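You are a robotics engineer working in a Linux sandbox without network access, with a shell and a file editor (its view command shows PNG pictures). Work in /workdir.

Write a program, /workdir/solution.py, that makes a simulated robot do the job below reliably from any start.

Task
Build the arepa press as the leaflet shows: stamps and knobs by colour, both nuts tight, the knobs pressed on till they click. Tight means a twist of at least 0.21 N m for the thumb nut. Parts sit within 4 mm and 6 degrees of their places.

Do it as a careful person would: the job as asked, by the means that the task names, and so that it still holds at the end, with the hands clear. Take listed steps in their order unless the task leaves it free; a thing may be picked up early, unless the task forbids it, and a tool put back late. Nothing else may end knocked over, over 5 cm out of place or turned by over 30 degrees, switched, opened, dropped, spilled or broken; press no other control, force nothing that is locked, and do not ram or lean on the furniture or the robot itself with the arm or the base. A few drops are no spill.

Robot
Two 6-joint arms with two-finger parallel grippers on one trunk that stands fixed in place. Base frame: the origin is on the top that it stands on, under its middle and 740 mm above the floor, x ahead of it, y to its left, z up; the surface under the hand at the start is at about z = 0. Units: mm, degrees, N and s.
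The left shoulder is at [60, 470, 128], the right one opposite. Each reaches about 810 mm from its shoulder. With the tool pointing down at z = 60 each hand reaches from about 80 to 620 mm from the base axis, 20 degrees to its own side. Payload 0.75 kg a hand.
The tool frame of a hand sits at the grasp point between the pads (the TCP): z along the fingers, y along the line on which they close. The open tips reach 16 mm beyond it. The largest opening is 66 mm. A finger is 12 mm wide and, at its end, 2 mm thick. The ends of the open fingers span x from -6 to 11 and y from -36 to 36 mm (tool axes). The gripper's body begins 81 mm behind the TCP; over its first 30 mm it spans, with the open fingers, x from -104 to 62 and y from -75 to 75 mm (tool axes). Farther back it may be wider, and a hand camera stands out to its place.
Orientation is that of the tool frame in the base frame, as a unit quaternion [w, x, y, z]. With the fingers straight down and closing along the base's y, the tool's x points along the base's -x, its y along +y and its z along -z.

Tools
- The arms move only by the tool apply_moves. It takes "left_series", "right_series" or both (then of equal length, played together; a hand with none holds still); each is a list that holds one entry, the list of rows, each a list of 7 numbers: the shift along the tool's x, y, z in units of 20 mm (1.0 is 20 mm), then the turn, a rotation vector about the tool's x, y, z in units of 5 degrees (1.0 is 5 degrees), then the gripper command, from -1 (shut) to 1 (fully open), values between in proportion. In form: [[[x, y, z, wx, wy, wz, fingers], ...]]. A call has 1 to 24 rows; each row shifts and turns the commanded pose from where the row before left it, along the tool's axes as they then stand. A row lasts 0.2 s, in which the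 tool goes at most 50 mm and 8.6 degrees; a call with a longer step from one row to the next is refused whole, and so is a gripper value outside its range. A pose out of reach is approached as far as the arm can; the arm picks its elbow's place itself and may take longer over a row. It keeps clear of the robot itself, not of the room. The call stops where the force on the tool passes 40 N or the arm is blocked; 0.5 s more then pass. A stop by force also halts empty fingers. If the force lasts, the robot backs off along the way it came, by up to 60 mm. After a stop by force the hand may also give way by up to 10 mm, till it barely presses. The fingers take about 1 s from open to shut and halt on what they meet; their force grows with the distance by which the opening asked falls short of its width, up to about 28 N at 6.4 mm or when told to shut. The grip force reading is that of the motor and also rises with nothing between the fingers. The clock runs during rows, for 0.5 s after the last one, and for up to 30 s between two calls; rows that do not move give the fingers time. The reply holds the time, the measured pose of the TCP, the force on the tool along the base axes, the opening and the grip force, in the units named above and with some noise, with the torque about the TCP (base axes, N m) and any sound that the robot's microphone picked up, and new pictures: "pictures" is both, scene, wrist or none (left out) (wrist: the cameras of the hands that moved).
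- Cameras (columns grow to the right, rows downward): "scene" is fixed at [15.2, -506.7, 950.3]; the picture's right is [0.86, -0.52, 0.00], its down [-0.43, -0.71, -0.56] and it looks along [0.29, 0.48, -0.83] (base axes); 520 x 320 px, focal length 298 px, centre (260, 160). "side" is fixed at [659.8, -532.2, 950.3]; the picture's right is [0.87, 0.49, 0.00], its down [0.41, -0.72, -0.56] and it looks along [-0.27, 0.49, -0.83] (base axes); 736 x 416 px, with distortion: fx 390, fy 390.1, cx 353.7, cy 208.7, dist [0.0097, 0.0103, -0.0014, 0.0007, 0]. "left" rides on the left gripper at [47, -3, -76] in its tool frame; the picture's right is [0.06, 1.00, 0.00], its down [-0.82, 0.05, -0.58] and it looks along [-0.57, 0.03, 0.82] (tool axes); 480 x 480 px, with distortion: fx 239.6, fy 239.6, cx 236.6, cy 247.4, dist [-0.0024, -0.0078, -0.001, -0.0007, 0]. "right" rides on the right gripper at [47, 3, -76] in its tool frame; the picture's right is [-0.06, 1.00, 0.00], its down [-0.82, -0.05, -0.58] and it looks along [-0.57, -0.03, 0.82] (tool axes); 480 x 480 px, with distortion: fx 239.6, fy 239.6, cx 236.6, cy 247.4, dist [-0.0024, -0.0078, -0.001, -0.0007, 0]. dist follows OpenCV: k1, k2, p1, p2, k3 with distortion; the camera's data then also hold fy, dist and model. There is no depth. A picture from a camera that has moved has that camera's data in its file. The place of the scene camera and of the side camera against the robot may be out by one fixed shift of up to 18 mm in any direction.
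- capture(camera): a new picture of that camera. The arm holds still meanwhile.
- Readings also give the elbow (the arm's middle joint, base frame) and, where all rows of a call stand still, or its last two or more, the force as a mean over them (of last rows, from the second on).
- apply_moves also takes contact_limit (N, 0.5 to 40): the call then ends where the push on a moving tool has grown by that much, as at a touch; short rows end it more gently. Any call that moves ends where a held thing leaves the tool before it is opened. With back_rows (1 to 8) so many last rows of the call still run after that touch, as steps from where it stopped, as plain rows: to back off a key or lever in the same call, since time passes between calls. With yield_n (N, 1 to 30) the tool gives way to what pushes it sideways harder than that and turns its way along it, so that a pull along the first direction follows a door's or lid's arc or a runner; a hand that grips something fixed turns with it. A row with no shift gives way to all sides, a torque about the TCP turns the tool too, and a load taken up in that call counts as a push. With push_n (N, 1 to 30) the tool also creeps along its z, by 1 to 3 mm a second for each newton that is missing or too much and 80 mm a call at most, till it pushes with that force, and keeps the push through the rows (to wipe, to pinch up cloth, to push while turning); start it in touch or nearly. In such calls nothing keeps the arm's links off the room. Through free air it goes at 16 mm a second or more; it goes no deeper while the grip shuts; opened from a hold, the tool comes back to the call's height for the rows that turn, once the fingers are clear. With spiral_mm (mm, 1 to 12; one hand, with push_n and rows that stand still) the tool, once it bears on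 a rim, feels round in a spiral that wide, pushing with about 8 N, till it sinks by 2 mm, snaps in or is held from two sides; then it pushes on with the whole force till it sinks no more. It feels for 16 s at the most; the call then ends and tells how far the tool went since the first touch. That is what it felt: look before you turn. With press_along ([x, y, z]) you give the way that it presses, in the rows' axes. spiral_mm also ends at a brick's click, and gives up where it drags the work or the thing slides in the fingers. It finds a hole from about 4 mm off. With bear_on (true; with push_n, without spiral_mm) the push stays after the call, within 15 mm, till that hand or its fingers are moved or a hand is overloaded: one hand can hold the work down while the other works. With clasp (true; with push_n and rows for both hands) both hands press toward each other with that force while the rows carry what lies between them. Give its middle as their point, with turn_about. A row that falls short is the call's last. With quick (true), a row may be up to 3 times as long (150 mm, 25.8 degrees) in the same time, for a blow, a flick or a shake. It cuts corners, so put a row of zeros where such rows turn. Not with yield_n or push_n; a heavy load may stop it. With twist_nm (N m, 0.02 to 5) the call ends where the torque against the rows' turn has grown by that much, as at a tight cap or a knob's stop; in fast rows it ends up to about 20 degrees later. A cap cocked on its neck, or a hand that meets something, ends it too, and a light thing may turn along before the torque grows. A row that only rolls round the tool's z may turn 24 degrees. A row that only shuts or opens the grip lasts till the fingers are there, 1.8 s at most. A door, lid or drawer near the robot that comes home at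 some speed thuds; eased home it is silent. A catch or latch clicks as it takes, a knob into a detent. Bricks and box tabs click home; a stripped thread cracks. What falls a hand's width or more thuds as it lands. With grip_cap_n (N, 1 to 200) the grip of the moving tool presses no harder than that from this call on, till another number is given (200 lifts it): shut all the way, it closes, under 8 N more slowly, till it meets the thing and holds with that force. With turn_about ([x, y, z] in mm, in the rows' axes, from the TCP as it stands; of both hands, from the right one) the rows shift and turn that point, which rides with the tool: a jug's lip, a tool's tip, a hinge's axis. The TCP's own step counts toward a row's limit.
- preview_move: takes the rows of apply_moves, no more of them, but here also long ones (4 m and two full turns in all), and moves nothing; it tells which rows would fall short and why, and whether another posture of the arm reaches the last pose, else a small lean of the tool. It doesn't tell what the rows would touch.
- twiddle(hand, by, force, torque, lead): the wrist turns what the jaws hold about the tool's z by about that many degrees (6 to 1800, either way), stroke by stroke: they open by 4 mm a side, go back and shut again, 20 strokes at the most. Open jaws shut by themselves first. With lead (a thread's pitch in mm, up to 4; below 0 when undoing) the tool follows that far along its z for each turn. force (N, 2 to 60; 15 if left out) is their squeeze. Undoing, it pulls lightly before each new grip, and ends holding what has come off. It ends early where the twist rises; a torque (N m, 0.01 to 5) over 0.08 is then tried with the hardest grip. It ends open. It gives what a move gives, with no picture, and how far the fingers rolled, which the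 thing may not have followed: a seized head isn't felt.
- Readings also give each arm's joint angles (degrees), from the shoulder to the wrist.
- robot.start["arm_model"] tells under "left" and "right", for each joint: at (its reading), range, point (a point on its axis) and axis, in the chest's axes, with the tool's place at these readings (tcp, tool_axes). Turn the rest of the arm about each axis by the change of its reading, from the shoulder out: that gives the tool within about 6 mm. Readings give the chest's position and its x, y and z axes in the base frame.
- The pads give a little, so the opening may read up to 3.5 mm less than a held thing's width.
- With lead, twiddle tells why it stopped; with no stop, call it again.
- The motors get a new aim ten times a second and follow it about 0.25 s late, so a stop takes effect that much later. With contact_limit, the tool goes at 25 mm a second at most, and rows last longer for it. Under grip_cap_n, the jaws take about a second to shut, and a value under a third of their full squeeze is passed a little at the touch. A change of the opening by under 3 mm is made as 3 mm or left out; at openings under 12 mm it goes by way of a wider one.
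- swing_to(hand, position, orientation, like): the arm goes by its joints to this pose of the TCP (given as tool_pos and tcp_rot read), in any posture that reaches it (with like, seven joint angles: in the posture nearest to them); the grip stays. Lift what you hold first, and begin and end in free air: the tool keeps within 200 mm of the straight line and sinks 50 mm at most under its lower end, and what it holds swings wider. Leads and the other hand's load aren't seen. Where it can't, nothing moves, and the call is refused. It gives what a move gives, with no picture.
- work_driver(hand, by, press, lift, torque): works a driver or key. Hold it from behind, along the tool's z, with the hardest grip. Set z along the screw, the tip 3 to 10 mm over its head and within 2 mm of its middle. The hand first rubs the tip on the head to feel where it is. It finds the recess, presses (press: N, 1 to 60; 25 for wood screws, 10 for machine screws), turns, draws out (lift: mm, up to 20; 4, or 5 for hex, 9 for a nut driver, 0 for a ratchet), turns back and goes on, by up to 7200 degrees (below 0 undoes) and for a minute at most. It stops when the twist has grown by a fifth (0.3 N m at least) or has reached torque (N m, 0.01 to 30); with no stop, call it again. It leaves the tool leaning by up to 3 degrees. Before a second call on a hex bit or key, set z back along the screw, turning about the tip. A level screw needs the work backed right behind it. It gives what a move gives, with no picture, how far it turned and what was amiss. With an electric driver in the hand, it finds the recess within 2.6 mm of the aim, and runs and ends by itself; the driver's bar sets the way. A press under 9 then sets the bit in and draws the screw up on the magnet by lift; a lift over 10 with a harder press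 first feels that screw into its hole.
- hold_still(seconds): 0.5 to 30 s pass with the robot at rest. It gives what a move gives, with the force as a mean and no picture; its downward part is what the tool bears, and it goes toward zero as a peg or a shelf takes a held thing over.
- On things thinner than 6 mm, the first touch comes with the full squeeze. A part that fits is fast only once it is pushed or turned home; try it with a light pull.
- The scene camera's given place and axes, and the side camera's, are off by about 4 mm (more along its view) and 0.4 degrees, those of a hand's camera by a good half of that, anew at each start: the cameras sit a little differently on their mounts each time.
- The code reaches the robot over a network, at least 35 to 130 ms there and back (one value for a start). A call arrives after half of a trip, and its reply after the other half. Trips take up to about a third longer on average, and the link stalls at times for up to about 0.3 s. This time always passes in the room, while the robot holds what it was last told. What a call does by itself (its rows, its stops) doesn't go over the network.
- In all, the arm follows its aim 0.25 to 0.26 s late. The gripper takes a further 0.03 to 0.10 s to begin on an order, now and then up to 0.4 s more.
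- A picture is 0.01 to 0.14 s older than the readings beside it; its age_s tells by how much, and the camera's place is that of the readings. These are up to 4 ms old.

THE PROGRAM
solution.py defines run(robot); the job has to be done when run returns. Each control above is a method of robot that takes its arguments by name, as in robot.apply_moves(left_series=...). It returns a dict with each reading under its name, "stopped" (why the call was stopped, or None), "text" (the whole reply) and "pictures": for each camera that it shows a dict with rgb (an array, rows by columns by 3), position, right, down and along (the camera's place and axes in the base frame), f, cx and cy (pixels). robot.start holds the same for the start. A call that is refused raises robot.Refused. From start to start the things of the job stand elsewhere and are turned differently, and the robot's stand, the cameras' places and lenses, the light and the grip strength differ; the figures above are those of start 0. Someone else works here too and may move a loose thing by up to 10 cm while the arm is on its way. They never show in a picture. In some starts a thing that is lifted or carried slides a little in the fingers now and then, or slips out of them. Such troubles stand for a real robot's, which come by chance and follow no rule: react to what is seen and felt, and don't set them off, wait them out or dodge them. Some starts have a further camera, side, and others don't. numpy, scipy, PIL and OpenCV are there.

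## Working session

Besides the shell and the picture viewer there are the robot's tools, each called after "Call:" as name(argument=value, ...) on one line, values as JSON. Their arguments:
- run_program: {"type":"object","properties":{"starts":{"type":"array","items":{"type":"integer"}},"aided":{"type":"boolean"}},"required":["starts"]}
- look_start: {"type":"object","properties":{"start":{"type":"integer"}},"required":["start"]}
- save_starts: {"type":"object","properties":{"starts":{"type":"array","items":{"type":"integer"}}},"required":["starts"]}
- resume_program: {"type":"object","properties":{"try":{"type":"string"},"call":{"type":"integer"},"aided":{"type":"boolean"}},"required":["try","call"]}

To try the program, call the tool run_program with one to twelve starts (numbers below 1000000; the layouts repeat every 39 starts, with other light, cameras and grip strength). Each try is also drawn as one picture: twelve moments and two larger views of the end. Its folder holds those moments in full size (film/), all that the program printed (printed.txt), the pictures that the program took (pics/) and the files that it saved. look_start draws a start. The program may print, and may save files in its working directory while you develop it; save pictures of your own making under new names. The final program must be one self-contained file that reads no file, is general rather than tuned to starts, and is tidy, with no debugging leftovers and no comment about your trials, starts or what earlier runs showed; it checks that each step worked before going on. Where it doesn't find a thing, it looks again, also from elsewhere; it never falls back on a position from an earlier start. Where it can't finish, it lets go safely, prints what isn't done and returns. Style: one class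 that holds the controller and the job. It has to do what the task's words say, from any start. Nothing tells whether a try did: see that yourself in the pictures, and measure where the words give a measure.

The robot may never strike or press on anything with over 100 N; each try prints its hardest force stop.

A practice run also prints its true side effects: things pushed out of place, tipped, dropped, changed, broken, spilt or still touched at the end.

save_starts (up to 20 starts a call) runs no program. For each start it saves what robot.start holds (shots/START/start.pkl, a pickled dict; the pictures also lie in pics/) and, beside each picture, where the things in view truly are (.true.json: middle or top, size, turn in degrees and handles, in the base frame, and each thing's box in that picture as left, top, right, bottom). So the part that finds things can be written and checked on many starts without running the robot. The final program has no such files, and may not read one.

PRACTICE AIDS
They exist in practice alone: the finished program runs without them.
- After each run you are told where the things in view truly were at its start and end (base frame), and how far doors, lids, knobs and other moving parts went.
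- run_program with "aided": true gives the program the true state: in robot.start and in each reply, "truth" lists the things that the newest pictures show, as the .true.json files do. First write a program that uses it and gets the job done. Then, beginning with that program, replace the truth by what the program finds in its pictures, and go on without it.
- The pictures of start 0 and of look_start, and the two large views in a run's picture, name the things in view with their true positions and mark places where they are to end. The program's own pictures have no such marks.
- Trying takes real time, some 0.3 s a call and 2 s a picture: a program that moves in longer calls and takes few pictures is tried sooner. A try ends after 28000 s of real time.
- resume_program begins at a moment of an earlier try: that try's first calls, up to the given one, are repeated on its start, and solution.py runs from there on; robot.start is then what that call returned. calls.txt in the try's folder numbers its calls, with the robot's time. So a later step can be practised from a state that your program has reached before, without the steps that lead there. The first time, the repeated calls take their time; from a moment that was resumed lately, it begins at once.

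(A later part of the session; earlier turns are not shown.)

```bash
cd /workdir && cat src/c_shapes.py
```

```text
# ---------------------------------------------------------------- shapes

PLATE_Z = 21.0
POCKET_X = (-108.0, -36.0, 36.0, 108.0)
POST_X = (-162.0, 162.0)
LABEL_Y = -42.05

BED_EDGES = (
    [(colour, *rectangle(x - 29.75, x + 29.75, LABEL_Y - 8.4, LABEL_Y + 8.4, PLATE_Z, 5)) for colour, x in zip(COLOURS, POCKET_X)]
    + [("any", *circle((x, 0, PLATE_Z), 29.0)) for x in POCKET_X]
    + [("any", *rectangle(-180, 180, -54, 50, PLATE_Z, 7))])


BRIDGE_SIZE = (360.0, 34.0, 12.0)
BRIDGE_HOLES = POST_X[:1] + POCKET_X + POST_X[1:]
BRIDGE_TOP = rectangle(-180, 180, -17, 17, 12, 6)
BRIDGE_EDGES = [("any", *BRIDGE_TOP)] + [("any", *circle((x, 0, 12), 6.0, 12)) for x in BRIDGE_HOLES]

LABEL_ROW = np.array([(x, LABEL_Y, PLATE_Z) for x in POCKET_X])
# The leaflet stands on a slope; its frame lies on the bench, in the middle of its foot. It shows four coloured discs.
LEAFLET_ROW = np.array([(x, 26.5, 46.0) for x in (47.0, 83.0, 119.0, 155.0)])
LEAFLET_HALF_WIDTH, LEAFLET_HEIGHT, LEAFLET_SLOPE = 212.0, 270.0, radians(60)
LEAFLET_EDGES = [(look, points @ rot_x(LEAFLET_SLOPE).T, directions @ rot_x(LEAFLET_SLOPE).T) for look, points, directions in
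                 [(colour, *circle((x, 53, 0), 11, 16)) for colour, x in zip(COLOURS, LEAFLET_ROW[:, 0])]
                 + [("any", *rectangle(-210, 211, 7, 309, 0, 25))]]

# The round parts, each as convex pieces given by (radius, height) steps. A part's frame is in the middle of its foot.
PROFILES = {
    "ring": [[(28, 0), (28, 28)]],
    "stamp": [[(24, 0), (24, 13), (23, 14)], [(10, 14), (10, 44)], [(5, 44), (5, 112)]],
    "sleeve": [[(12, 0), (12, 55)]],
    "nut": [[(9, 0), (9, 7)], [(15.3, 7), (15.3, 16.5), (14.3, 18)]],
    "knob": [[(16, 0), (16, 15)], [(19, 15), (19, 23), (13, 30)]],
}
BODIES = {kind: [np.vstack([circle((0, 0, z), r, 32)[0] for r, z in piece]) for piece in pieces] for kind, pieces in PROFILES.items()}
SUNK_STAMP = [np.vstack([circle((0, 0, z), 24.5, 32)[0] for z in (27.9, 28)])]
BODIES["bridge"] = [np.array(list(itertools.product((-180.0, 180.0), (-17.0, 17.0), (0.0, 12.0))))]
RING_MOUTH = circle((0, 0, 27.5), 25.6, 64)
NUT_INSERT = circle((0, 0, 18), 5.6, 24)


def ring_edges(view, T, sunk=False):
    """Both edges of a ring's rim, and what can be seen of its foot from inside and, unless it is sunk, from outside."""
    eye = carry(inv(T), view.camera[:3, 3])
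    edges = [("any", *circle((0, 0, 27.4), radius, 44)) for radius in (25.7, 27.6)]
    points, directions = circle((0, 0, 0), 25.7, 64)
    seen = norm((points + (eye - points) * 28 / eye[2])[:, :2], axis=1) < 23.7
    edges.append(("any", points[seen], directions[seen]))
    points, directions = circle((0, 0, 0), 27.9, 64)
    seen = ((eye - points) * points).sum(1) > 110
    edges.append(("any", points[seen & (not sunk)], directions[seen & (not sunk)]))
    return [edge for edge in edges if len(edge[1])]


def part_model(kind, colour, state="loose"):
    """The function that gives a part's edges in a view, when it is loose, held or fitted."""
    if kind == "ring":
        return lambda view, T: [("hollow", *RING_MOUTH)] if state == "loose" else ring_edges(view, T, state == "fitted")
    if kind == "bridge":
        return lambda *_: BRIDGE_EDGES
    pieces = SUNK_STAMP if (kind, state) == ("stamp", "fitted") else BODIES[kind][:2]

    def outline(view, T):
        edges = [("yellow", *NUT_INSERT)] if kind == "nut" and state != "loose" else []
        for piece in pieces:
            points, directions = silhouette(view, T, piece)
            keep = np.ones(len(points), bool)
            for other in pieces:
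                if other is not piece:
                    keep &= ~inside_outline(project(view, carry(T, other)), project(view, carry(T, points)))
            edges.append((colour or "dark", points[keep], directions[keep]))
        return [edge for edge in edges if len(edge[1])]

    return outline


def inside_outline(corners, uv):
    hull = cv2.convexHull(corners.astype(np.float32), clockwise=False)[:, 0]
    sides, to_point = np.roll(hull, -1, 0) - hull, uv[:, None] - hull
    return (sides[:, 0] * to_point[..., 1] - sides[:, 1] * to_point[..., 0] > -0.7 * norm(sides, axis=1)).all(1)


def finger_outline(opening, side):
    """Corners of one finger's outline in the tool frame: outer back, tip (three corners), inner back."""
    corners = np.array([(12.1, 13.1, -7.9), (7.4, 1.6, 17.1), (7.4, 0, 17.1), (-2.5, 0, 17), (-17.1, 4, -23)])
    return (corners + (0, opening / 2, 0)) * (1, side, 1)


def finger_edges(opening):
    edges = []
    for side in (1, -1):
        corners = finger_outline(opening, side)
        for i in (0, 2, 3):
            points, directions = segment(corners[i], corners[i + 1], norm(corners[i] - corners[i + 1]) / 14.5)
            edges.append(("dark", points[2:-2], directions[2:-2] * side))
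    return edges


def hide_fingers(view, tool, opening):
    for side in (1, -1):
        root = (np.array([(19.6, 31.5, -48), (-36, 9, -75), (-42, 120, -75), (14, 120, -27), (14, 25, -27)])
                + (0, opening / 2, 0)) * (1, side, 1)
        cover(view.free, view, carry(tool, np.vstack([finger_outline(opening, side), root[:3]])))
        cover(view.free, view, carry(tool, root))


# ---------------------------------------------------------------- finding things

def blobs(view, look, least):
    """Centre (px) and area of each patch with this look that lies clear of the fingers."""
    mask = (feature(view, look) > (-0.48 if look == "dark" else 0.2)).astype(np.uint8)
    mask = cv2.morphologyEx(mask, cv2.MORPH_CLOSE, np.ones((3, 3))) & view.free
    _, _, stats, centres = cv2.connectedComponentsWithStats(mask)
    return [(centre, area) for centre, area in zip(centres[1:], stats[1:, cv2.CC_STAT_AREA]) if area > least]


def colour_rows(view, marks):
    """Poses of a thing that bears a yellow, red, green and blue mark in a row, with the marks seen and their pixels."""
    spots = []
    for index, colour in enumerate(COLOURS):
        points = [lift_pixel(view, centre, marks[0, 2]) for centre, _ in blobs(view, colour, 30)]
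        spots.append([(index, point) for point in points if point is not None][:12])
    rows = []
    for row in itertools.chain(itertools.product(*spots), itertools.product(*spots[:3]), itertools.product(*spots[1:])):
        seen, points = marks[[index for index, _ in row]], np.array([point for _, point in row])
        x = seen[:, 0] - seen[:, 0].mean()
        along = x @ points / (x @ x)
        cost = norm(points - points.mean(0) - np.outer(x, along), axis=1).max() / np.ptp(x) * 3 + abs(norm(along) - 1)
        if cost < 0.6 and along[1] < -0.7 * norm(along):
            R = rot_z(atan2(along[1], along[0]))
            rows.append(SimpleNamespace(cost=cost - 0.1 * len(row), pose=pose(points.mean(0) - R @ seen.mean(0), R),
                                        marks=seen, pixels=project(view, points)))
    return sorted(rows, key=lambda row: row.cost)


def find_bed(view):
    """Looks for the bed by its labels, without trust in the camera's pose. Returns its pose in this view, or None."""
    pivot, spread = view.camera[:3, 3], spread_of(10, 3)
    for row in colour_rows(view, LABEL_ROW)[:3]:
        def misses(step):
            seen = project(view, carry(nudged(row.pose, step * spread, pivot), row.marks))
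            return np.r_[(seen - row.pixels).ravel() / 2, step]

        guess = nudged(row.pose, least_squares(misses, np.zeros(6), loss="soft_l1").x * spread, pivot)
        bed = fit_bed(view, guess, spread, 8)
        if bed is not None:
            return bed
    return None


def fit_bed(view, guess, spread, reach):
    """The bed as this view has it, or None. What that tells about the arm is kept with the view."""
    pivot = view.camera[:3, 3]
    rough = fit_pose([view], guess, lambda *_: BED_EDGES[:4], spread, (reach, reach, 0.6 * reach), pivot)
    fit = fit_pose([view], guess, lambda *_: BED_EDGES, spread, (0.7 * reach, 3, 2, 1.5), pivot, rough.pose)
    view.bed_fit = fit
    if fit.count * fit.support < 50 or fit.support < 0.7:
        return None
    doubt = inv(fit.information / 4 + np.diag(spread_of(100, 30) ** -2.0)) + np.diag(spread_of(0.6, 0.15) ** 2)
    view.fix = SimpleNamespace(hand=view.hand, joints=view.joints, mount=view.mount, root=np.linalg.cholesky(inv(doubt)).T,
                               camera_in_bed=inv(fit.pose) @ view.camera)
    return fit.pose


def find_moved_bed(view, last):
    """The bed in a view whose camera is trusted, some way from where it last was; or None."""
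    slid = scan_pose([view], last, lambda *_: BED_EDGES[:4], [(0, 16, 17), (1, 16, 17), (5, 6, 13)], view.tool[:3, 3])
    for guess in [slid] + [row.pose for row in colour_rows(view, LABEL_ROW)[:3]]:
        bed = fit_bed(view, guess, spread_of((6, 6, 2), (0.4, 0.4, 2)), 8)
        if bed is not None:
            return bed
    return None


def find_leaflet(views, bed):
    """The leaflet's pose from its row of coloured discs, or None."""
    rows = [row for view in views for row in colour_rows(view, LEAFLET_ROW)[:3] if carry(inv(bed), row.pose[:3, 3])[1] > 70]
    fits = []
    for row in sorted(rows, key=lambda row: row.cost)[:8]:
        discs = carry(row.pose, LEAFLET_ROW.mean(0))
        near = [view for view in views if norm(view.camera[:3, 3] - discs) < 480]
        fits.append(fit_pose(near, row.pose, lambda *_: LEAFLET_EDGES, spread_of((15, 15, 0.1), (0.01, 0.01, 4)), (10, 8, 5, 3), discs))
    best = max(fits, key=lambda fit: fit.support, default=None)
    return best.pose if best and best.support > 0.35 else None


def ring_spots(view):
    """Places on the bench where this view shows a dark hollow as wide as a ring."""
    x, y = view.camera[:2, 3]
    grid = level_grid(x - 400, x + 400, y - 400, y + 400, 27.5, 2.0)
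    uv = project(view, grid)
    hollow, seen = sample(feature(view, "hollow"), uv), visible(view.free, uv)
    slopes = np.gradient(hollow)
    size = np.hypot(*slopes) + 0.04
    offsets = np.mgrid[-15:16, -15:16] * 2.0
    radius = np.hypot(*offsets) + 1e-6
    band = np.exp(-((radius - 25.0) / 1.5) ** 2)
    score = sum(cv2.filter2D(slope / size * seen, -1, -offset / radius * band / band.sum()) for slope, offset in zip(slopes, offsets))
    return [grid[i, j] * (1, 1, 0) for i, j in np.argwhere((score > 0.22) & (score == cv2.dilate(score, np.ones((15, 15)))))]


def blob_spots(view, kind, colour):
    """Places on the bench where this view shows a patch of the part's colour and about its size."""
    body, spots = BODIES[kind][0] if kind == "stamp" else np.vstack(BODIES[kind]), []
    for centre, area in blobs(view, colour or "dark", 40):
        point = lift_pixel(view, centre, np.ptp(body[:, 2]) / 2 + 2 * (kind == "stamp"))
        if point is not None and norm(point - view.camera[:3, 3]) < 520:
            outline = cv2.convexHull(project(view, body + point * (1, 1, 0)).astype(np.float32))
            if 0.4 < area / cv2.contourArea(outline) < 1.9:
                spots.append(point * (1, 1, 0))
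    return spots


def sight_part(view, kind, colour, spot, spread=(6, 6, 1.0), reach_mm=5.0):
    """Fits a round part that stands upright near the spot. The result's quality is near 1 for a true find."""
    model = part_model(kind, colour)
    reach = float(np.clip(reach_mm * view.focal[0] / norm(spot - view.camera[:3, 3]), 3, 12))
    fit = fit_pose([view], pose(spot), model, spread_of(spread, 0.2), (reach, 0.6 * reach, 2.5, 2))
    fit.share = fit.count / sum(len(edge[1]) for edge in model(view, fit.pose))
    fit.quality = fit.support * min(1.0, 0.3 + fit.share)
    return fit


def find_round_parts(views, kind, colour, allowed):
    """All upright parts of one kind on the bench, best first, as (score, position). allowed(spot) screens places."""
    groups = []
    for view in views:
        for spot in ring_spots(view) if kind == "ring" else blob_spots(view, kind, colour):
            if not allowed(spot):
                continue
            fit = sight_part(view, kind, colour, spot)
            if fit.quality > 0.6:
                group = next((group for group in groups if norm(group[0][1] - fit.pose[:3, 3]) < 16), None)
                if group is None:
                    groups.append(group := [])
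                group.append((fit.quality ** 4 * min(fit.count, 60) / 60, fit.pose[:3, 3] * (1, 1, 0)))
    found = [(max(score for score, _ in group) + 0.1 * sum(score for score, _ in group),
              np.average([spot for _, spot in group], axis=0, weights=[score ** 3 for score, _ in group])) for group in groups]
    return sorted(found, key=lambda item: -item[0])


def find_bridge(views, allowed):
    """The bridge, as the longest band of steel on the bench, fitted in all views; None if there is none."""
    cell = 3.0
    grid = level_grid(-60, 720, -510, 510, 18.0, cell)
    total, weight = np.zeros(grid.shape[:2]), np.full(grid.shape[:2], 1e-3)
    for view in views:
        uv, steel = project(view, grid), feature(view, "steel")
        near = visible(view.free, uv) * np.clip(2 - norm(grid - view.camera[:3, 3], axis=-1) / 300, 0, 1)
        total += near * np.clip(sample(steel, uv) - np.median(steel[:190:4, ::4]), -0.1, 0.3)
        weight += near
    evidence = (total / weight * allowed(grid)).astype(np.float32)
    x, y = np.mgrid[-66:67, -66:67] * cell
    best = (0.0, None)
    for yaw in np.radians(np.arange(-180, 0, 2)):
        along, across = abs(x * cos(yaw) + y * sin(yaw)), abs(y * cos(yaw) - x * sin(yaw))
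        bar, around = (along < 180) & (across < 16), (along < 195) & (across < 33)
        score = cv2.filter2D(evidence, -1, (bar / bar.sum() - (around & ~bar) / (around & ~bar).sum()).astype(np.float32),
                             borderType=cv2.BORDER_CONSTANT)
        if score.max() > best[0]:
            best = (score.max(), pose(grid.reshape(-1, 3)[score.argmax()] - 12 * UP, rot_z(yaw)))
    if best[0] < 0.06:
        return None
    fits = [fit_bridge(views, raised(best[1], height) @ pose(R=rot_x(radians(roll))), spread_of(6, 3))
            for height, roll in ((-6, 0), (6, 0), (0, 22), (0, -22))]
    fit = max(fits, key=lambda fit: fit.support)
    return fit if fit.support > 0.45 else None


def fit_bridge(views, guess, spread):
    views = [view for view in views if norm(view.camera[:3, 3] - guess[:3, 3]) < 480]
    rough = fit_pose(views, guess, lambda *_: [("steel", *BRIDGE_TOP)], spread, (8, 6, 4))
    return fit_pose(views, guess, lambda *_: BRIDGE_EDGES, spread, (3, 2, 2), start=rough.pose)


def find_clutter(views):
    """Points of the middle of the bench at which all views see something other than its bare top."""
    grid = level_grid(60, 640, -330, 330, 6.0, 6.0).reshape(-1, 3)
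    bare = np.zeros(len(grid), bool)
    for view in views:
        shade = feature(view, "hollow")
        sharp = cv2.dilate(np.hypot(*np.gradient(cv2.GaussianBlur(shade, (0, 0), 0.8))), np.ones((9, 9)))
        uv = project(view, grid)
        bare |= visible(view.free, uv) & (norm(grid - view.camera[:3, 3], axis=1) < 430) & (sample(sharp, uv) < 0.025)
    return grid[~bare]


def calibrate(arms, fixes):
    """Sets the errors of both arms so that all their sights of the bed agree; returns the bed's pose."""
    count = len(ERROR_SIZE)

    def unpack(x):
        errors = {hand: x[3 + i * count:3 + (i + 1) * count] * ERROR_SIZE for i, hand in enumerate(arms)}
        return pose((x[0], x[1], 0), rot_z(x[2] / 200)), errors

    def misses(x, trust):
        bed, errors = unpack(x)
        out = [x[3:]]
        for fix, weight in zip(fixes, trust):
            camera = true_pose(arms[fix.hand], fix.joints, errors[fix.hand]) @ fix.mount
            out.append(weight * fix.root @ step_between(bed @ fix.camera_in_bed, camera, camera[:3, 3]))
        return np.concatenate(out)

    middle = np.median([true_pose(arms[fix.hand], fix.joints) @ fix.mount @ inv(fix.camera_in_bed) for fix in fixes], axis=0)
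    x = np.r_[middle[:2, 3], heading(middle) * 200, np.concatenate([arm.error / ERROR_SIZE for arm in arms.values()])]
    trust = np.ones(len(fixes))
    for _ in range(3):
        x = least_squares(misses, x, args=(trust,), max_nfev=4).x
        left = misses(x, np.ones(len(fixes)))[2 * count:].reshape(-1, 6)
        trust = 1 / (1 + (left ** 2).sum(1) / 25)
    bed, errors = unpack(x)
    for hand, arm in arms.items():
        arm.error = errors[hand]
    arm.misses = left
    return bed


LEAST_SCORE = {"ring": 0.6, "stamp": 0.25, "knob": 0.25, "sleeve": 0.25, "nut": 0.3}


def new_part(kind, colour, where):
    """A part on the map. Its slot is the x of its place on the bed, once it is fitted there."""
    return SimpleNamespace(kind=kind, colour=colour, pose=where, slot=None, in_hand=None)
```

```bash
cd /workdir && cat src/d_plan.py src/e_move.py
```

```text
# ---------------------------------------------------------------- room to move

PINCH = np.array([2.5, 0.0, 8.0])  # the middle of the pads, in the tool frame
ROLL_PINCH = np.array([-1.0, 0.0, 8.0])  # where the last joint's axis passes between them
TRAVEL_Z = 178.0  # hands and loads travel above this height
ROBOT_COLUMNS = [(-20.0, 0.0, 62.0, 2000.0), (60.0, 470.0, 80.0, 190.0), (60.0, -470.0, 80.0, 190.0)]

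# Per kind of part: the point of it (height) and of the tool that meet in a grip, its width there, how wide the
# fingers open for it, the heights over the bench at which its foot meets its place and comes to rest,
# and from where (y and z on the bed, from the entry) the place is viewed.
LEANS = (0, 10, 20, 28, 35)
HANDLING = {kind: SimpleNamespace(**dict(zip(("grip_z", "pinch", "width", "opening", "entry", "seat", "hover"), row))) for kind, *row in (
    ("ring", 20.0, PINCH, 56.0, 66.0, PLATE_Z, 15.0, (0, 22)),
    ("stamp", 84.0, PINCH, 10.0, 36.0, 43.0, 15.0, (0, 20)),
    ("sleeve", 42.0, PINCH, 24.0, 44.0, 104.0, PLATE_Z, (0, 22)),
    ("bridge", 11.0, PINCH, 34.0, 52.0, 127.0, 76.0, (25, 20)),
    ("nut", 13.0, ROLL_PINCH, 31.0, 48.0, 104.0, 88.0, (0, 18)),
    ("knob", 20.0, PINCH, 38.0, 54.0, 127.0, 115.0, (0, 36)))}


def box_skin(x0, x1, y0, y1, z0, z1, spacing=13.0):
    """Points on the faces of a box."""
    axes = [np.linspace(a, b, 2 + int((b - a) / spacing)) for a, b in ((x0, x1), (y0, y1), (z0, z1))]
    points = np.array(list(itertools.product(*axes)))
    return points[((points == points.min(0)) | (points == points.max(0))).any(1)]


HAND_BODY = np.vstack([box_skin(-30, 30, -75, 75, -120, -81), box_skin(30, 62, -24, 24, -98, -75),
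                       box_skin(-104, -30, -48, 48, -130, -100, 16)] + [circle((0, 0, z), 45, 12)[0] for z in (-160, -190, -220)])
FINGER = np.vstack([box_skin(x0, x1, 0, thickness, z, z, 9) for z, x0, x1, thickness in (
    (17, -3, 8, 2), (5, -7, 10, 7), (-8, -12, 13, 13), (-20, -17, 16, 19), (-32, -21, 20, 27), (-44, -25, 25, 36),
    (-56, -28, 28, 42), (-68, -28, 28, 42))])


def hand_points(opening):
    finger = FINGER + (0, opening / 2, 0)
    return np.vstack([finger, finger * (1, -1, 1), HAND_BODY])


def part_points(kind):
    return box_skin(-180, 180, -17, 17, 0, 12, 20) if kind == "bridge" else np.vstack(BODIES[kind])[::4]


def make_room(bed, leaflet, parts, floor=0.0):
    """What stands higher than the floor, as upright cylinders (x, y, radius, top) and boxes (frame, half size, top)."""
    cylinders, boxes = list(ROBOT_COLUMNS), []
    if bed is not None:
        cylinders += [(*carry(bed, (x, 0, 0))[:2], 4.0, 104.0) for x in POST_X]
        boxes.append((inv(bed @ pose((0, -2, 0))), (182, 54), PLATE_Z))
    for part in parts:
        if part.kind == "bridge":
            level = pose(part.pose[:3, 3], rot_z(heading(part.pose)))
            boxes.append((inv(level), (180, 18), carry(part.pose, BODIES["bridge"][0])[:, 2].max()))
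        else:
            cylinders += [(*part.pose[:2, 3], max(r for r, _ in piece), part.pose[2, 3] + piece[-1][1]) for piece in PROFILES[part.kind]]
    return SimpleNamespace(cylinders=np.array([c for c in cylinders if c[3] > floor + 2]), boxes=[b for b in boxes if b[2] > floor + 2],
                           leaflet=None if leaflet is None else inv(leaflet))


def clearance(room, points):
    """Each point's distance from the nearest thing in the room."""
    x, y, radius, top = room.cylinders.T
    aside = np.hypot(points[:, :1] - x, points[:, 1:2] - y) - radius
    gaps = [np.hypot(np.maximum(aside, 0), np.maximum(points[:, 2:] - top, 0)).min(1)]
    for frame, half, top in room.boxes:
        aside = np.maximum(abs(carry(frame, points)[:, :2]) - half, 0)
        gaps.append(np.hypot(norm(aside, axis=1), np.maximum(points[:, 2] - top, 0)))
    if room.leaflet is not None:
        x, y, z = carry(room.leaflet, points).T
        off_face = np.maximum(z * cos(LEAFLET_SLOPE) - y * sin(LEAFLET_SLOPE), z - LEAFLET_HEIGHT)
        gaps.append(np.hypot(np.maximum(off_face, 0), np.maximum(abs(x) - LEAFLET_HALF_WIDTH, 0)))
    return np.min(gaps, axis=0)


def reach_cost(arm, a):
    """Zero for an easy posture, growing toward full stretch, infinite beyond what the arm does well."""
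    if a is None or a[2] < radians(17) or a[4] < radians(12) or (a < arm.low + 0.07).any() or (a > arm.high - 0.07).any():
        return np.inf
    return (max(0.0, 50 - degrees(a[2])) / 12) ** 2


def higher(arm, a):
    """The posture some 18 mm above a: straight up, or by the shoulder where the arm would stretch too far."""
    tool = forward(arm, a)
    straight = inverse(arm, raised(tool, 18))
    if straight is not None and straight[2] > radians(38):
        return straight
    return a - np.eye(6)[1] * 18 / norm(tool[:2, 3] - arm.shoulder[:2])


def climb(arm, a, points, room=None):
    """Postures from a upward, till the points (tool frame) are at travelling height and clear of the room."""
    path = [a]
    while len(path) < 16:
        world = carry(true_pose(arm, path[-1]), points)
        if world[:, 2].min() >= TRAVEL_Z and (room is None or clearance(room, world).min() > 20):
            break
        path.append(higher(arm, path[-1]))
    return path


def straight(arm, start, end, spacing=10.0):
    """Postures along a straight line between two tool poses, without the first; those out of reach are left out."""
    step = step_between(start, end, start[:3, 3])
    count = max(1, int(np.ceil(norm(step[:3]) / spacing)))
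    path = [readings_for(arm, nudged(start, step * i / count, start[:3, 3])) for i in range(1, count + 1)]
    return [a for a in path if a is not None and a[2] > radians(9)]


def azimuth_deg(arm, point):
    return degrees(atan2(point[1] - arm.shoulder[1], point[0] - arm.shoulder[0]))


def grip_pose(kind, part_pose, yaw_deg, lean_deg):
    """The tool's pose when it holds the part; the yaw counts from the part's own x axis."""
    R = pointing_down(yaw_deg, lean_deg)
    return part_pose @ pose(UP * HANDLING[kind].grip_z - R @ HANDLING[kind].pinch, R)


def pinched(kind, seen):
    """A part's pose in the tool frame once the pads have squared it up, from its pose there before they closed."""
    R = rot_y(-atan2(seen[0, 2], -seen[2, 2])) @ np.diag([-1.0, 1.0, -1.0])
    grip = UP * HANDLING[kind].grip_z
    return pose(carry(seen, grip) * (1, 0, 1) - R @ grip, R)


def backed_off(tool, distance=62.0):
    return tool @ pose((0, 0, -distance))


def best_grip(arm, room, kind, part_pose, lean_deg, rise, bound=np.inf):
    """The cheapest way to come at a part, or its place, with this lean: (cost, yaw). The part must rise straight by rise."""
    ahead = azimuth_deg(arm, part_pose[:3, 3]) - degrees(heading(part_pose))
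    yaws = [0.0, 180.0, -180.0, 360.0] if kind == "bridge" else [ahead + turn for turn in range(-105, 106, 15)]
    options = []
    for yaw in yaws:
        tool = grip_pose(kind, part_pose, yaw, lean_deg)
        stops = [readings_for(arm, T) for T in (tool, raised(tool, rise / 2), raised(tool, rise), backed_off(tool, 30), backed_off(tool))]
        cost = max(reach_cost(arm, a) for a in stops) + ((yaw - ahead) / 70) ** 2
        options.append((cost, yaw, stops))
    best, points = (bound, None), hand_points(HANDLING[kind].opening)
    for cost, yaw, stops in sorted(options, key=lambda option: option[0]):
        if cost >= best[0]:
            break
        stops += climb(arm, stops[2], points)[2::2] + climb(arm, stops[4], points)[2::2]
        gaps = np.min([clearance(room, carry(true_pose(arm, a), points)) for a in stops], axis=0)
        gap = min(gaps[:2 * len(FINGER)].min() + 4, gaps[2 * len(FINGER):].min())
        cost += np.inf if gap < 7 else (max(0.0, 20 - gap) / 5) ** 2
        if cost < best[0]:
            best = (cost, yaw)
    return best if best[1] is not None else (np.inf, None)


def viewpoint(arm, target, turn_deg=0.0, height=205.0, least_lean=0):
    """A posture, with the fingers at this height, from which the camera sees the target well; or None."""
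    yaw = azimuth_deg(arm, target) + turn_deg
    for lean in range(least_lean, 46, 5):
        R, gaze = pointing_down(yaw, lean), pointing_down(yaw, lean + 9)[:, 2]
        camera = R @ (47, 0, -76)
        a = readings_for(arm, pose(target + gaze * (height + camera[2] - target[2]) / gaze[2] - camera, R))
        if reach_cost(arm, a) < 2:
            return a
    return None



def screwing_pose(arm, nut_foot, roll):
    """The tool on a nut with its last joint at this angle, and as upright as the arm's reach allows."""
    for lean in range(0, 13):
        R = pointing_down(azimuth_deg(arm, nut_foot), lean)
        a = readings_for(arm, pose(nut_foot + UP * HANDLING["nut"].grip_z - R @ ROLL_PINCH, R))
        if a is not None and a[2] > radians(24):
            R = R @ rot_z(roll - a[5])
            return pose(nut_foot + UP * HANDLING["nut"].grip_z - R @ ROLL_PINCH, R)
    return None

# ---------------------------------------------------------------- the controller and the job

HANDS = ("right", "left")
SIDE = {"left": 1, "right": -1}
FRICTION_LAG = np.radians([0.08, 0.70, 0.33, 0.28, 0.27, 0.15])  # how far each joint stops short of its aim
SHOULDER = np.eye(6)[1]

# Poses of the left tool as (x, y, z, yaw, lean); the right hand mirrors them.
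PARKED = (290, 470, 270, -10, 0)
SURVEY = [(300, 500, 270, 0, 0), (440, 510, 250, 0, 10), (540, 400, 235, 0, 25), (460, 300, 250, 0, 10), (330, 280, 280, 0, 0),
          (170, 320, 290, 0, -5), (70, 215, 280, -70, -5), (160, 100, 260, -30, 0), (290, 70, 240, 10, 15)]
# Views for the left hand as (x and y on the bed, turn, height, least lean).
BED_VIEWS = [(-20, -15, 50, 215, 10), (-20, -15, -35, 235, 0), (-60, -15, 10, 200, 25), (-100, 130, 30, 215, 10), (30, 150, 30, 230, 20)]


class PressBuilder:
    """Moves the two arms, keeps a map of the bench, and builds the press."""

    def __init__(self, robot):
        self.robot, self.reply = robot, robot.start
        chest = np.round(robot.start["chest position"])
        self.arms = {hand: make_arm(robot.start["arm_model"][hand], chest) for hand in HANDS}
        self.aim = {hand: self.joints(hand) for hand in HANDS}
        self.aim_doubt = {hand: 2.0 for hand in HANDS}
        self.lag = {hand: np.zeros(6) for hand in HANDS}
        self.fingers = {hand: 1.0 for hand in HANDS}
        self.camera_shift = {hand: np.eye(4) for hand in HANDS}
        self.bed = self.leaflet = self.held = self.busy_hand = self.clutter = None
        self.parts, self.fixes, self.snapped = [], [], False

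    # ------------------------------------------------------------ moving

    def joints(self, hand):
        return read_joints(self.arms[hand], self.reply, hand)

    def tool(self, hand):
        return true_pose(self.arms[hand], self.joints(hand))

    def opening(self, hand):
        return self.reply[hand + "_opening"]

    def play(self, hand, steps, **options):
        """Sends steps of the commanded pose (tool axes); returns why the robot stopped early, or None."""
        rows = [[*map(float, np.r_[step[:3] / 20, np.degrees(step[3:]) / 5]), self.fingers[hand]] for step in steps]
        for first in range(0, len(rows), 24):
            self.reply = self.robot.apply_moves(**{hand + "_series": [rows[first:first + 24]]}, **{"pictures": "none", **options})
            self.snapped |= any(sound in str(self.reply.get("heard")) for sound in ("snap", "click"))
            if self.reply["stopped"] or "push_n" in options:
                self.forget_aim(hand)
                return self.reply["stopped"]
            if "out of reach" in self.reply["text"]:
                self.forget_aim(hand)
        return None

    def forget_aim(self, hand):
        """For when the robot has moved the commanded pose by itself."""
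        self.aim[hand], self.lag[hand], self.aim_doubt[hand] = self.joints(hand), np.zeros(6), 2.0

    def drive(self, hand, path, pace=36.0, **options):
        """Takes the joints through these readings, aiming past each by what friction holds back."""
        at, steps = self.aim[hand] - self.lag[hand], []
        for goal in path:
            self.lag[hand] = np.where(abs(goal - at) > radians(0.04), np.sign(goal - at) * FRICTION_LAG, self.lag[hand])
            steps += self.steps_between(self.arms[hand], self.aim[hand], goal + self.lag[hand], pace)
            at, self.aim[hand] = goal, goal + self.lag[hand]
        return self.play(hand, steps + [np.zeros(6)], **options)

    def correct_aim(self, hand):
        """After a move through free air: the readings tell a little about where the commanded pose is."""
        gain = self.aim_doubt[hand] / (self.aim_doubt[hand] + 1)
        self.aim[hand] = self.aim[hand] + gain * (self.joints(hand) + self.lag[hand] - self.aim[hand])
        self.aim_doubt[hand] = gain + 0.04

    @staticmethod
    def steps_between(arm, start, end, pace):
        for count in itertools.count(1):
            poses = [forward(arm, start + (end - start) * i / count) for i in range(count + 1)]
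            steps = [step_between(np.eye(4), inv(A) @ B, np.zeros(3)) for A, B in zip(poses, poses[1:])]
            if all(norm(step[:3]) <= pace and norm(step[3:]) <= radians(7.5) for step in steps):
                return steps

    def glide(self, hand, tool, spacing=20.0, **options):
        """Moves the tool straight to a pose."""
        return self.drive(hand, straight(self.arms[hand], self.tool(hand), tool, spacing), **options)

    def room(self, without=None, floor=0.0):
        others = [part for part in self.parts if part is not without and part is not self.held]
        return make_room(self.bed, self.leaflet, others, floor)

    def travel(self, hand, goal):
        """Goes up, across and down to a posture. The other hand is parked first."""
        if self.busy_hand not in (None, hand):
            self.park(self.busy_hand)
        self.busy_hand = hand
        arm, room, points = self.arms[hand], self.room(), hand_points(self.opening(hand))
        if self.held:
            points = np.vstack([points, carry(self.held.in_hand, part_points(self.held.kind))])
        up, down = climb(arm, self.joints(hand), points), climb(arm, goal, points)[::-1]
        count = len(self.steps_between(arm, up[-1], down[0], 32.0))
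        across = [climb(arm, up[-1] + (down[0] - up[-1]) * i / count, points, room)[-1] for i in range(count + 1)]
        stopped = self.drive(hand, up[2::2] + up[-1:] + across + down[:1] + down[2:-1:2] + [goal])
        if stopped:
            raise RuntimeError(f"the {hand} hand was stopped on its way: {stopped}")
        self.correct_aim(hand)

    def posture(self, hand, x, y, z, yaw, lean):
        return readings_for(self.arms[hand], pose((x, y * SIDE[hand], z), pointing_down(yaw * SIDE[hand], lean)))

    def park(self, hand):
        self.busy_hand = hand
        self.travel(hand, self.posture(hand, *PARKED))
        self.busy_hand = None

    def roll(self, hand, goal, pace_deg=23.0, advance=0.0, **options):
        """Turns the last joint alone to this angle, while the tool advances along its axis."""
        arm, turn = self.arms[hand], goal - self.aim[hand][5]
        count = int(abs(turn) / radians(pace_deg)) + 1
        self.aim[hand] = np.r_[inverse(arm, forward(arm, self.aim[hand]) @ pose(UP * advance))[:5], goal]
        return self.play(hand, [np.array([0, 0, advance, 0, 0, turn]) / count] * count + [np.zeros(6)], **options)

    def set_fingers(self, hand, opening):
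        self.fingers[hand] = float(np.clip(opening / 33 - 1, -1, 1))
        self.play(hand, [np.zeros(6)] * 2)

    def line_up(self, hand, tool, gap, point, tolerance):
        """Comes to rest about gap mm above a pose, such that the shoulder alone takes a point of the tool there.

        Friction forbids small moves, so each try backs all joints off and brings them in again the same way.
        Returns by how much the point will miss sideways."""
        arm = self.arms[hand]
        there, below = readings_for(arm, tool), readings_for(arm, raised(tool, -5))
        if there is None or below is None:
            raise RuntimeError("the place is out of reach")
        goal = there - SHOULDER * gap / norm(tool[:2, 3] - arm.shoulder[:2])
        back = np.where(below < there, 1.0, -1.0) * np.radians([0.7, 1.5, 0.9, 1.0, 1.2, 1.0])
        trim = -SHOULDER * radians(0.4)
        for attempt in range(8):
            self.drive(hand, [goal + trim + back * share for share in (1, 1, 0.7, 0.45, 0.25, 0.1, 0)])
            miss = carry(self.lowered(hand, point, carry(tool, point)[2])[1], point) - carry(tool, point)
            error = self.joints(hand) - goal
            self.note("line_up", miss, np.degrees(error))
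            if norm(miss) < tolerance * (1 + 0.12 * attempt) and abs(error[1:]).max() < radians(0.6 + 0.1 * attempt):
                break
            trim = trim - error * (0.9 if attempt == 0 else 0.5)
        return norm(miss)

    def sink(self, hand, depth, **options):
        """Lowers the tool by the shoulder alone, while friction holds the other joints."""
        lever = norm(self.tool(hand)[:2, 3] - self.arms[hand].shoulder[:2])
        start = self.aim[hand] - self.lag[hand]
        self.lag[hand] = self.lag[hand] * (0.3 + 0.7 * SHOULDER)
        steps = self.steps_between(self.arms[hand], self.aim[hand], start + self.lag[hand], 10.0)
        self.aim[hand] = start + self.lag[hand] + SHOULDER * depth / lever
        steps += self.steps_between(self.arms[hand], start + self.lag[hand], self.aim[hand], 3.0)
        return self.play(hand, steps + [np.zeros(6)], **options)

    def lowered(self, hand, point, height):
        """The posture and tool pose at which the shoulder alone has brought a point of the tool to this height."""
        arm, a = self.arms[hand], self.joints(hand)
        for _ in range(3):
            at = carry(true_pose(arm, a), point)
            a = a + SHOULDER * (at[2] - height) / norm(at[:2] - arm.shoulder[:2])
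        return a, true_pose(arm, a)

    # ------------------------------------------------------------ seeing

    def see(self, hand):
        self.play(hand, [np.zeros(6)], pictures="wrist")
        view = make_view(self.reply["pictures"][hand], read_pose(self.reply, hand))
        view.hand, view.joints, view.opening, view.fix = hand, self.joints(hand), self.opening(hand), None
        view.given_mount = view.mount
        self.situate(view)
        hide_fingers(view, view.tool, view.opening)
        return view

    def situate(self, view):
        view.mount = self.camera_shift[view.hand] @ view.given_mount
        view.tool = true_pose(self.arms[view.hand], view.joints)
        view.camera = view.tool @ view.mount

    def look_at(self, hand, target, **manner):
        """A view of a point from travelling height, or None if this hand can't get one."""
        a = viewpoint(self.arms[hand], np.asarray(target, float), **manner)
        if a is None:
            return None
        self.travel(hand, a)
        return self.see(hand)

    def find_camera(self, hand, views):
        """Learns from the outline of the open fingers where the camera truly sits on the hand."""
        fits = []
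        for view in views:
            bare = SimpleNamespace(**{**vars(view), "camera": view.given_mount, "free": np.ones_like(view.free)})
            fits.append(fit_pose([bare], np.eye(4), lambda *_: finger_edges(view.opening), spread_of(2.5, 0.01), (14, 9, 6, 4, 2)))
        best = sorted(fits, key=lambda fit: -fit.support)[:5]
        self.camera_shift[hand] = pose(-np.median([fit.pose[:3, 3] for fit in best], axis=0))
        for view in views:
            self.situate(view)

    def learn_from(self, views):
        """Calibrates the arms with all sights of the bed, these included."""
        for second_pass in (False, True):
            fixes = self.fixes + [view.fix for view in views if view.fix]
            if fixes:
                self.bed = calibrate(self.arms, fixes)
            for view in views:
                self.situate(view)
                if not second_pass and not view.fix and any(fix.hand == view.hand for fix in fixes):
                    fit_bed(view, self.bed, spread_of(4, 1), 8)
        self.fixes = fixes

    def survey(self):
        """Looks over the whole bench with both hands and calibrates them on the bed. Returns the views."""
        all_views = []
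        self.park("left")
        for hand in HANDS:
            views = []
            for place in SURVEY:
                self.travel(hand, self.posture(hand, *place))
                views.append(self.see(hand))
            self.find_camera(hand, views)
            beds = [bed for bed in map(find_bed, views) if bed is not None]
            rough = beds[-1] if beds else self.bed if self.bed is not None else pose((400, 0, 0), rot_z(-pi / 2))
            for x, y, turn, height, lean in BED_VIEWS:
                target = carry(rough, (x * SIDE[hand], y, 0)) * (1, 1, 0)
                view = self.look_at(hand, target, turn_deg=turn * SIDE[hand], height=height, least_lean=lean)
                if view:
                    find_bed(view)
                    views.append(view)
            if sum(view.fix is not None for view in views) < 2:
                raise RuntimeError("the bed was not found")
            self.learn_from(views)
            all_views += views
        for view in all_views:
            self.situate(view)
        return all_views

    def on_open_bench(self, points):
        """Which of these points lie clear of the bed, the leaflet and the robot."""
        on_bed = carry(inv(self.bed), points)
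        free = (abs(on_bed[..., 0]) > 188) | (abs(on_bed[..., 1] + 2) > 60)
        if self.leaflet is not None:
            on_leaflet = carry(inv(self.leaflet), points)
            free &= (abs(on_leaflet[..., 0]) > LEAFLET_HALF_WIDTH) | (on_leaflet[..., 1] < -5)
        for x, y, radius, _ in ROBOT_COLUMNS:
            free &= np.hypot(points[..., 0] - x, points[..., 1] - y) > radius + 10
        return free

    def take_stock(self, views):
        """Adds the parts that these views show to the map, as far as they are still missing from it."""
        if self.leaflet is None:
            self.leaflet = find_leaflet(views, self.bed)
        if not self.stock("bridge"):
            fit = find_bridge(views, self.on_open_bench)
            if fit:
                self.parts.append(new_part("bridge", None, fit.pose))
        for kind, colour, needed in ([(kind, colour, 1) for kind in ("stamp", "knob") for colour in COLOURS]
                                     + [("ring", None, 4), ("sleeve", None, 2), ("nut", None, 2)]):
            for score, spot in find_round_parts(views, kind, colour, self.is_vacant) if len(self.stock(kind, colour)) < needed else []:
                if score > LEAST_SCORE[kind] and len(self.stock(kind, colour)) < needed and self.is_vacant(spot):
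                    self.parts.append(new_part(kind, colour, pose(spot)))

    def stock(self, kind, colour=None):
        return [part for part in self.parts if (part.kind, part.colour) == (kind, colour)]

    def is_vacant(self, spot, without=None):
        """Whether a part not yet on the map could stand at this spot."""
        return bool(self.on_open_bench(spot)) and clearance(self.room(without), spot[None])[0] > 6
```

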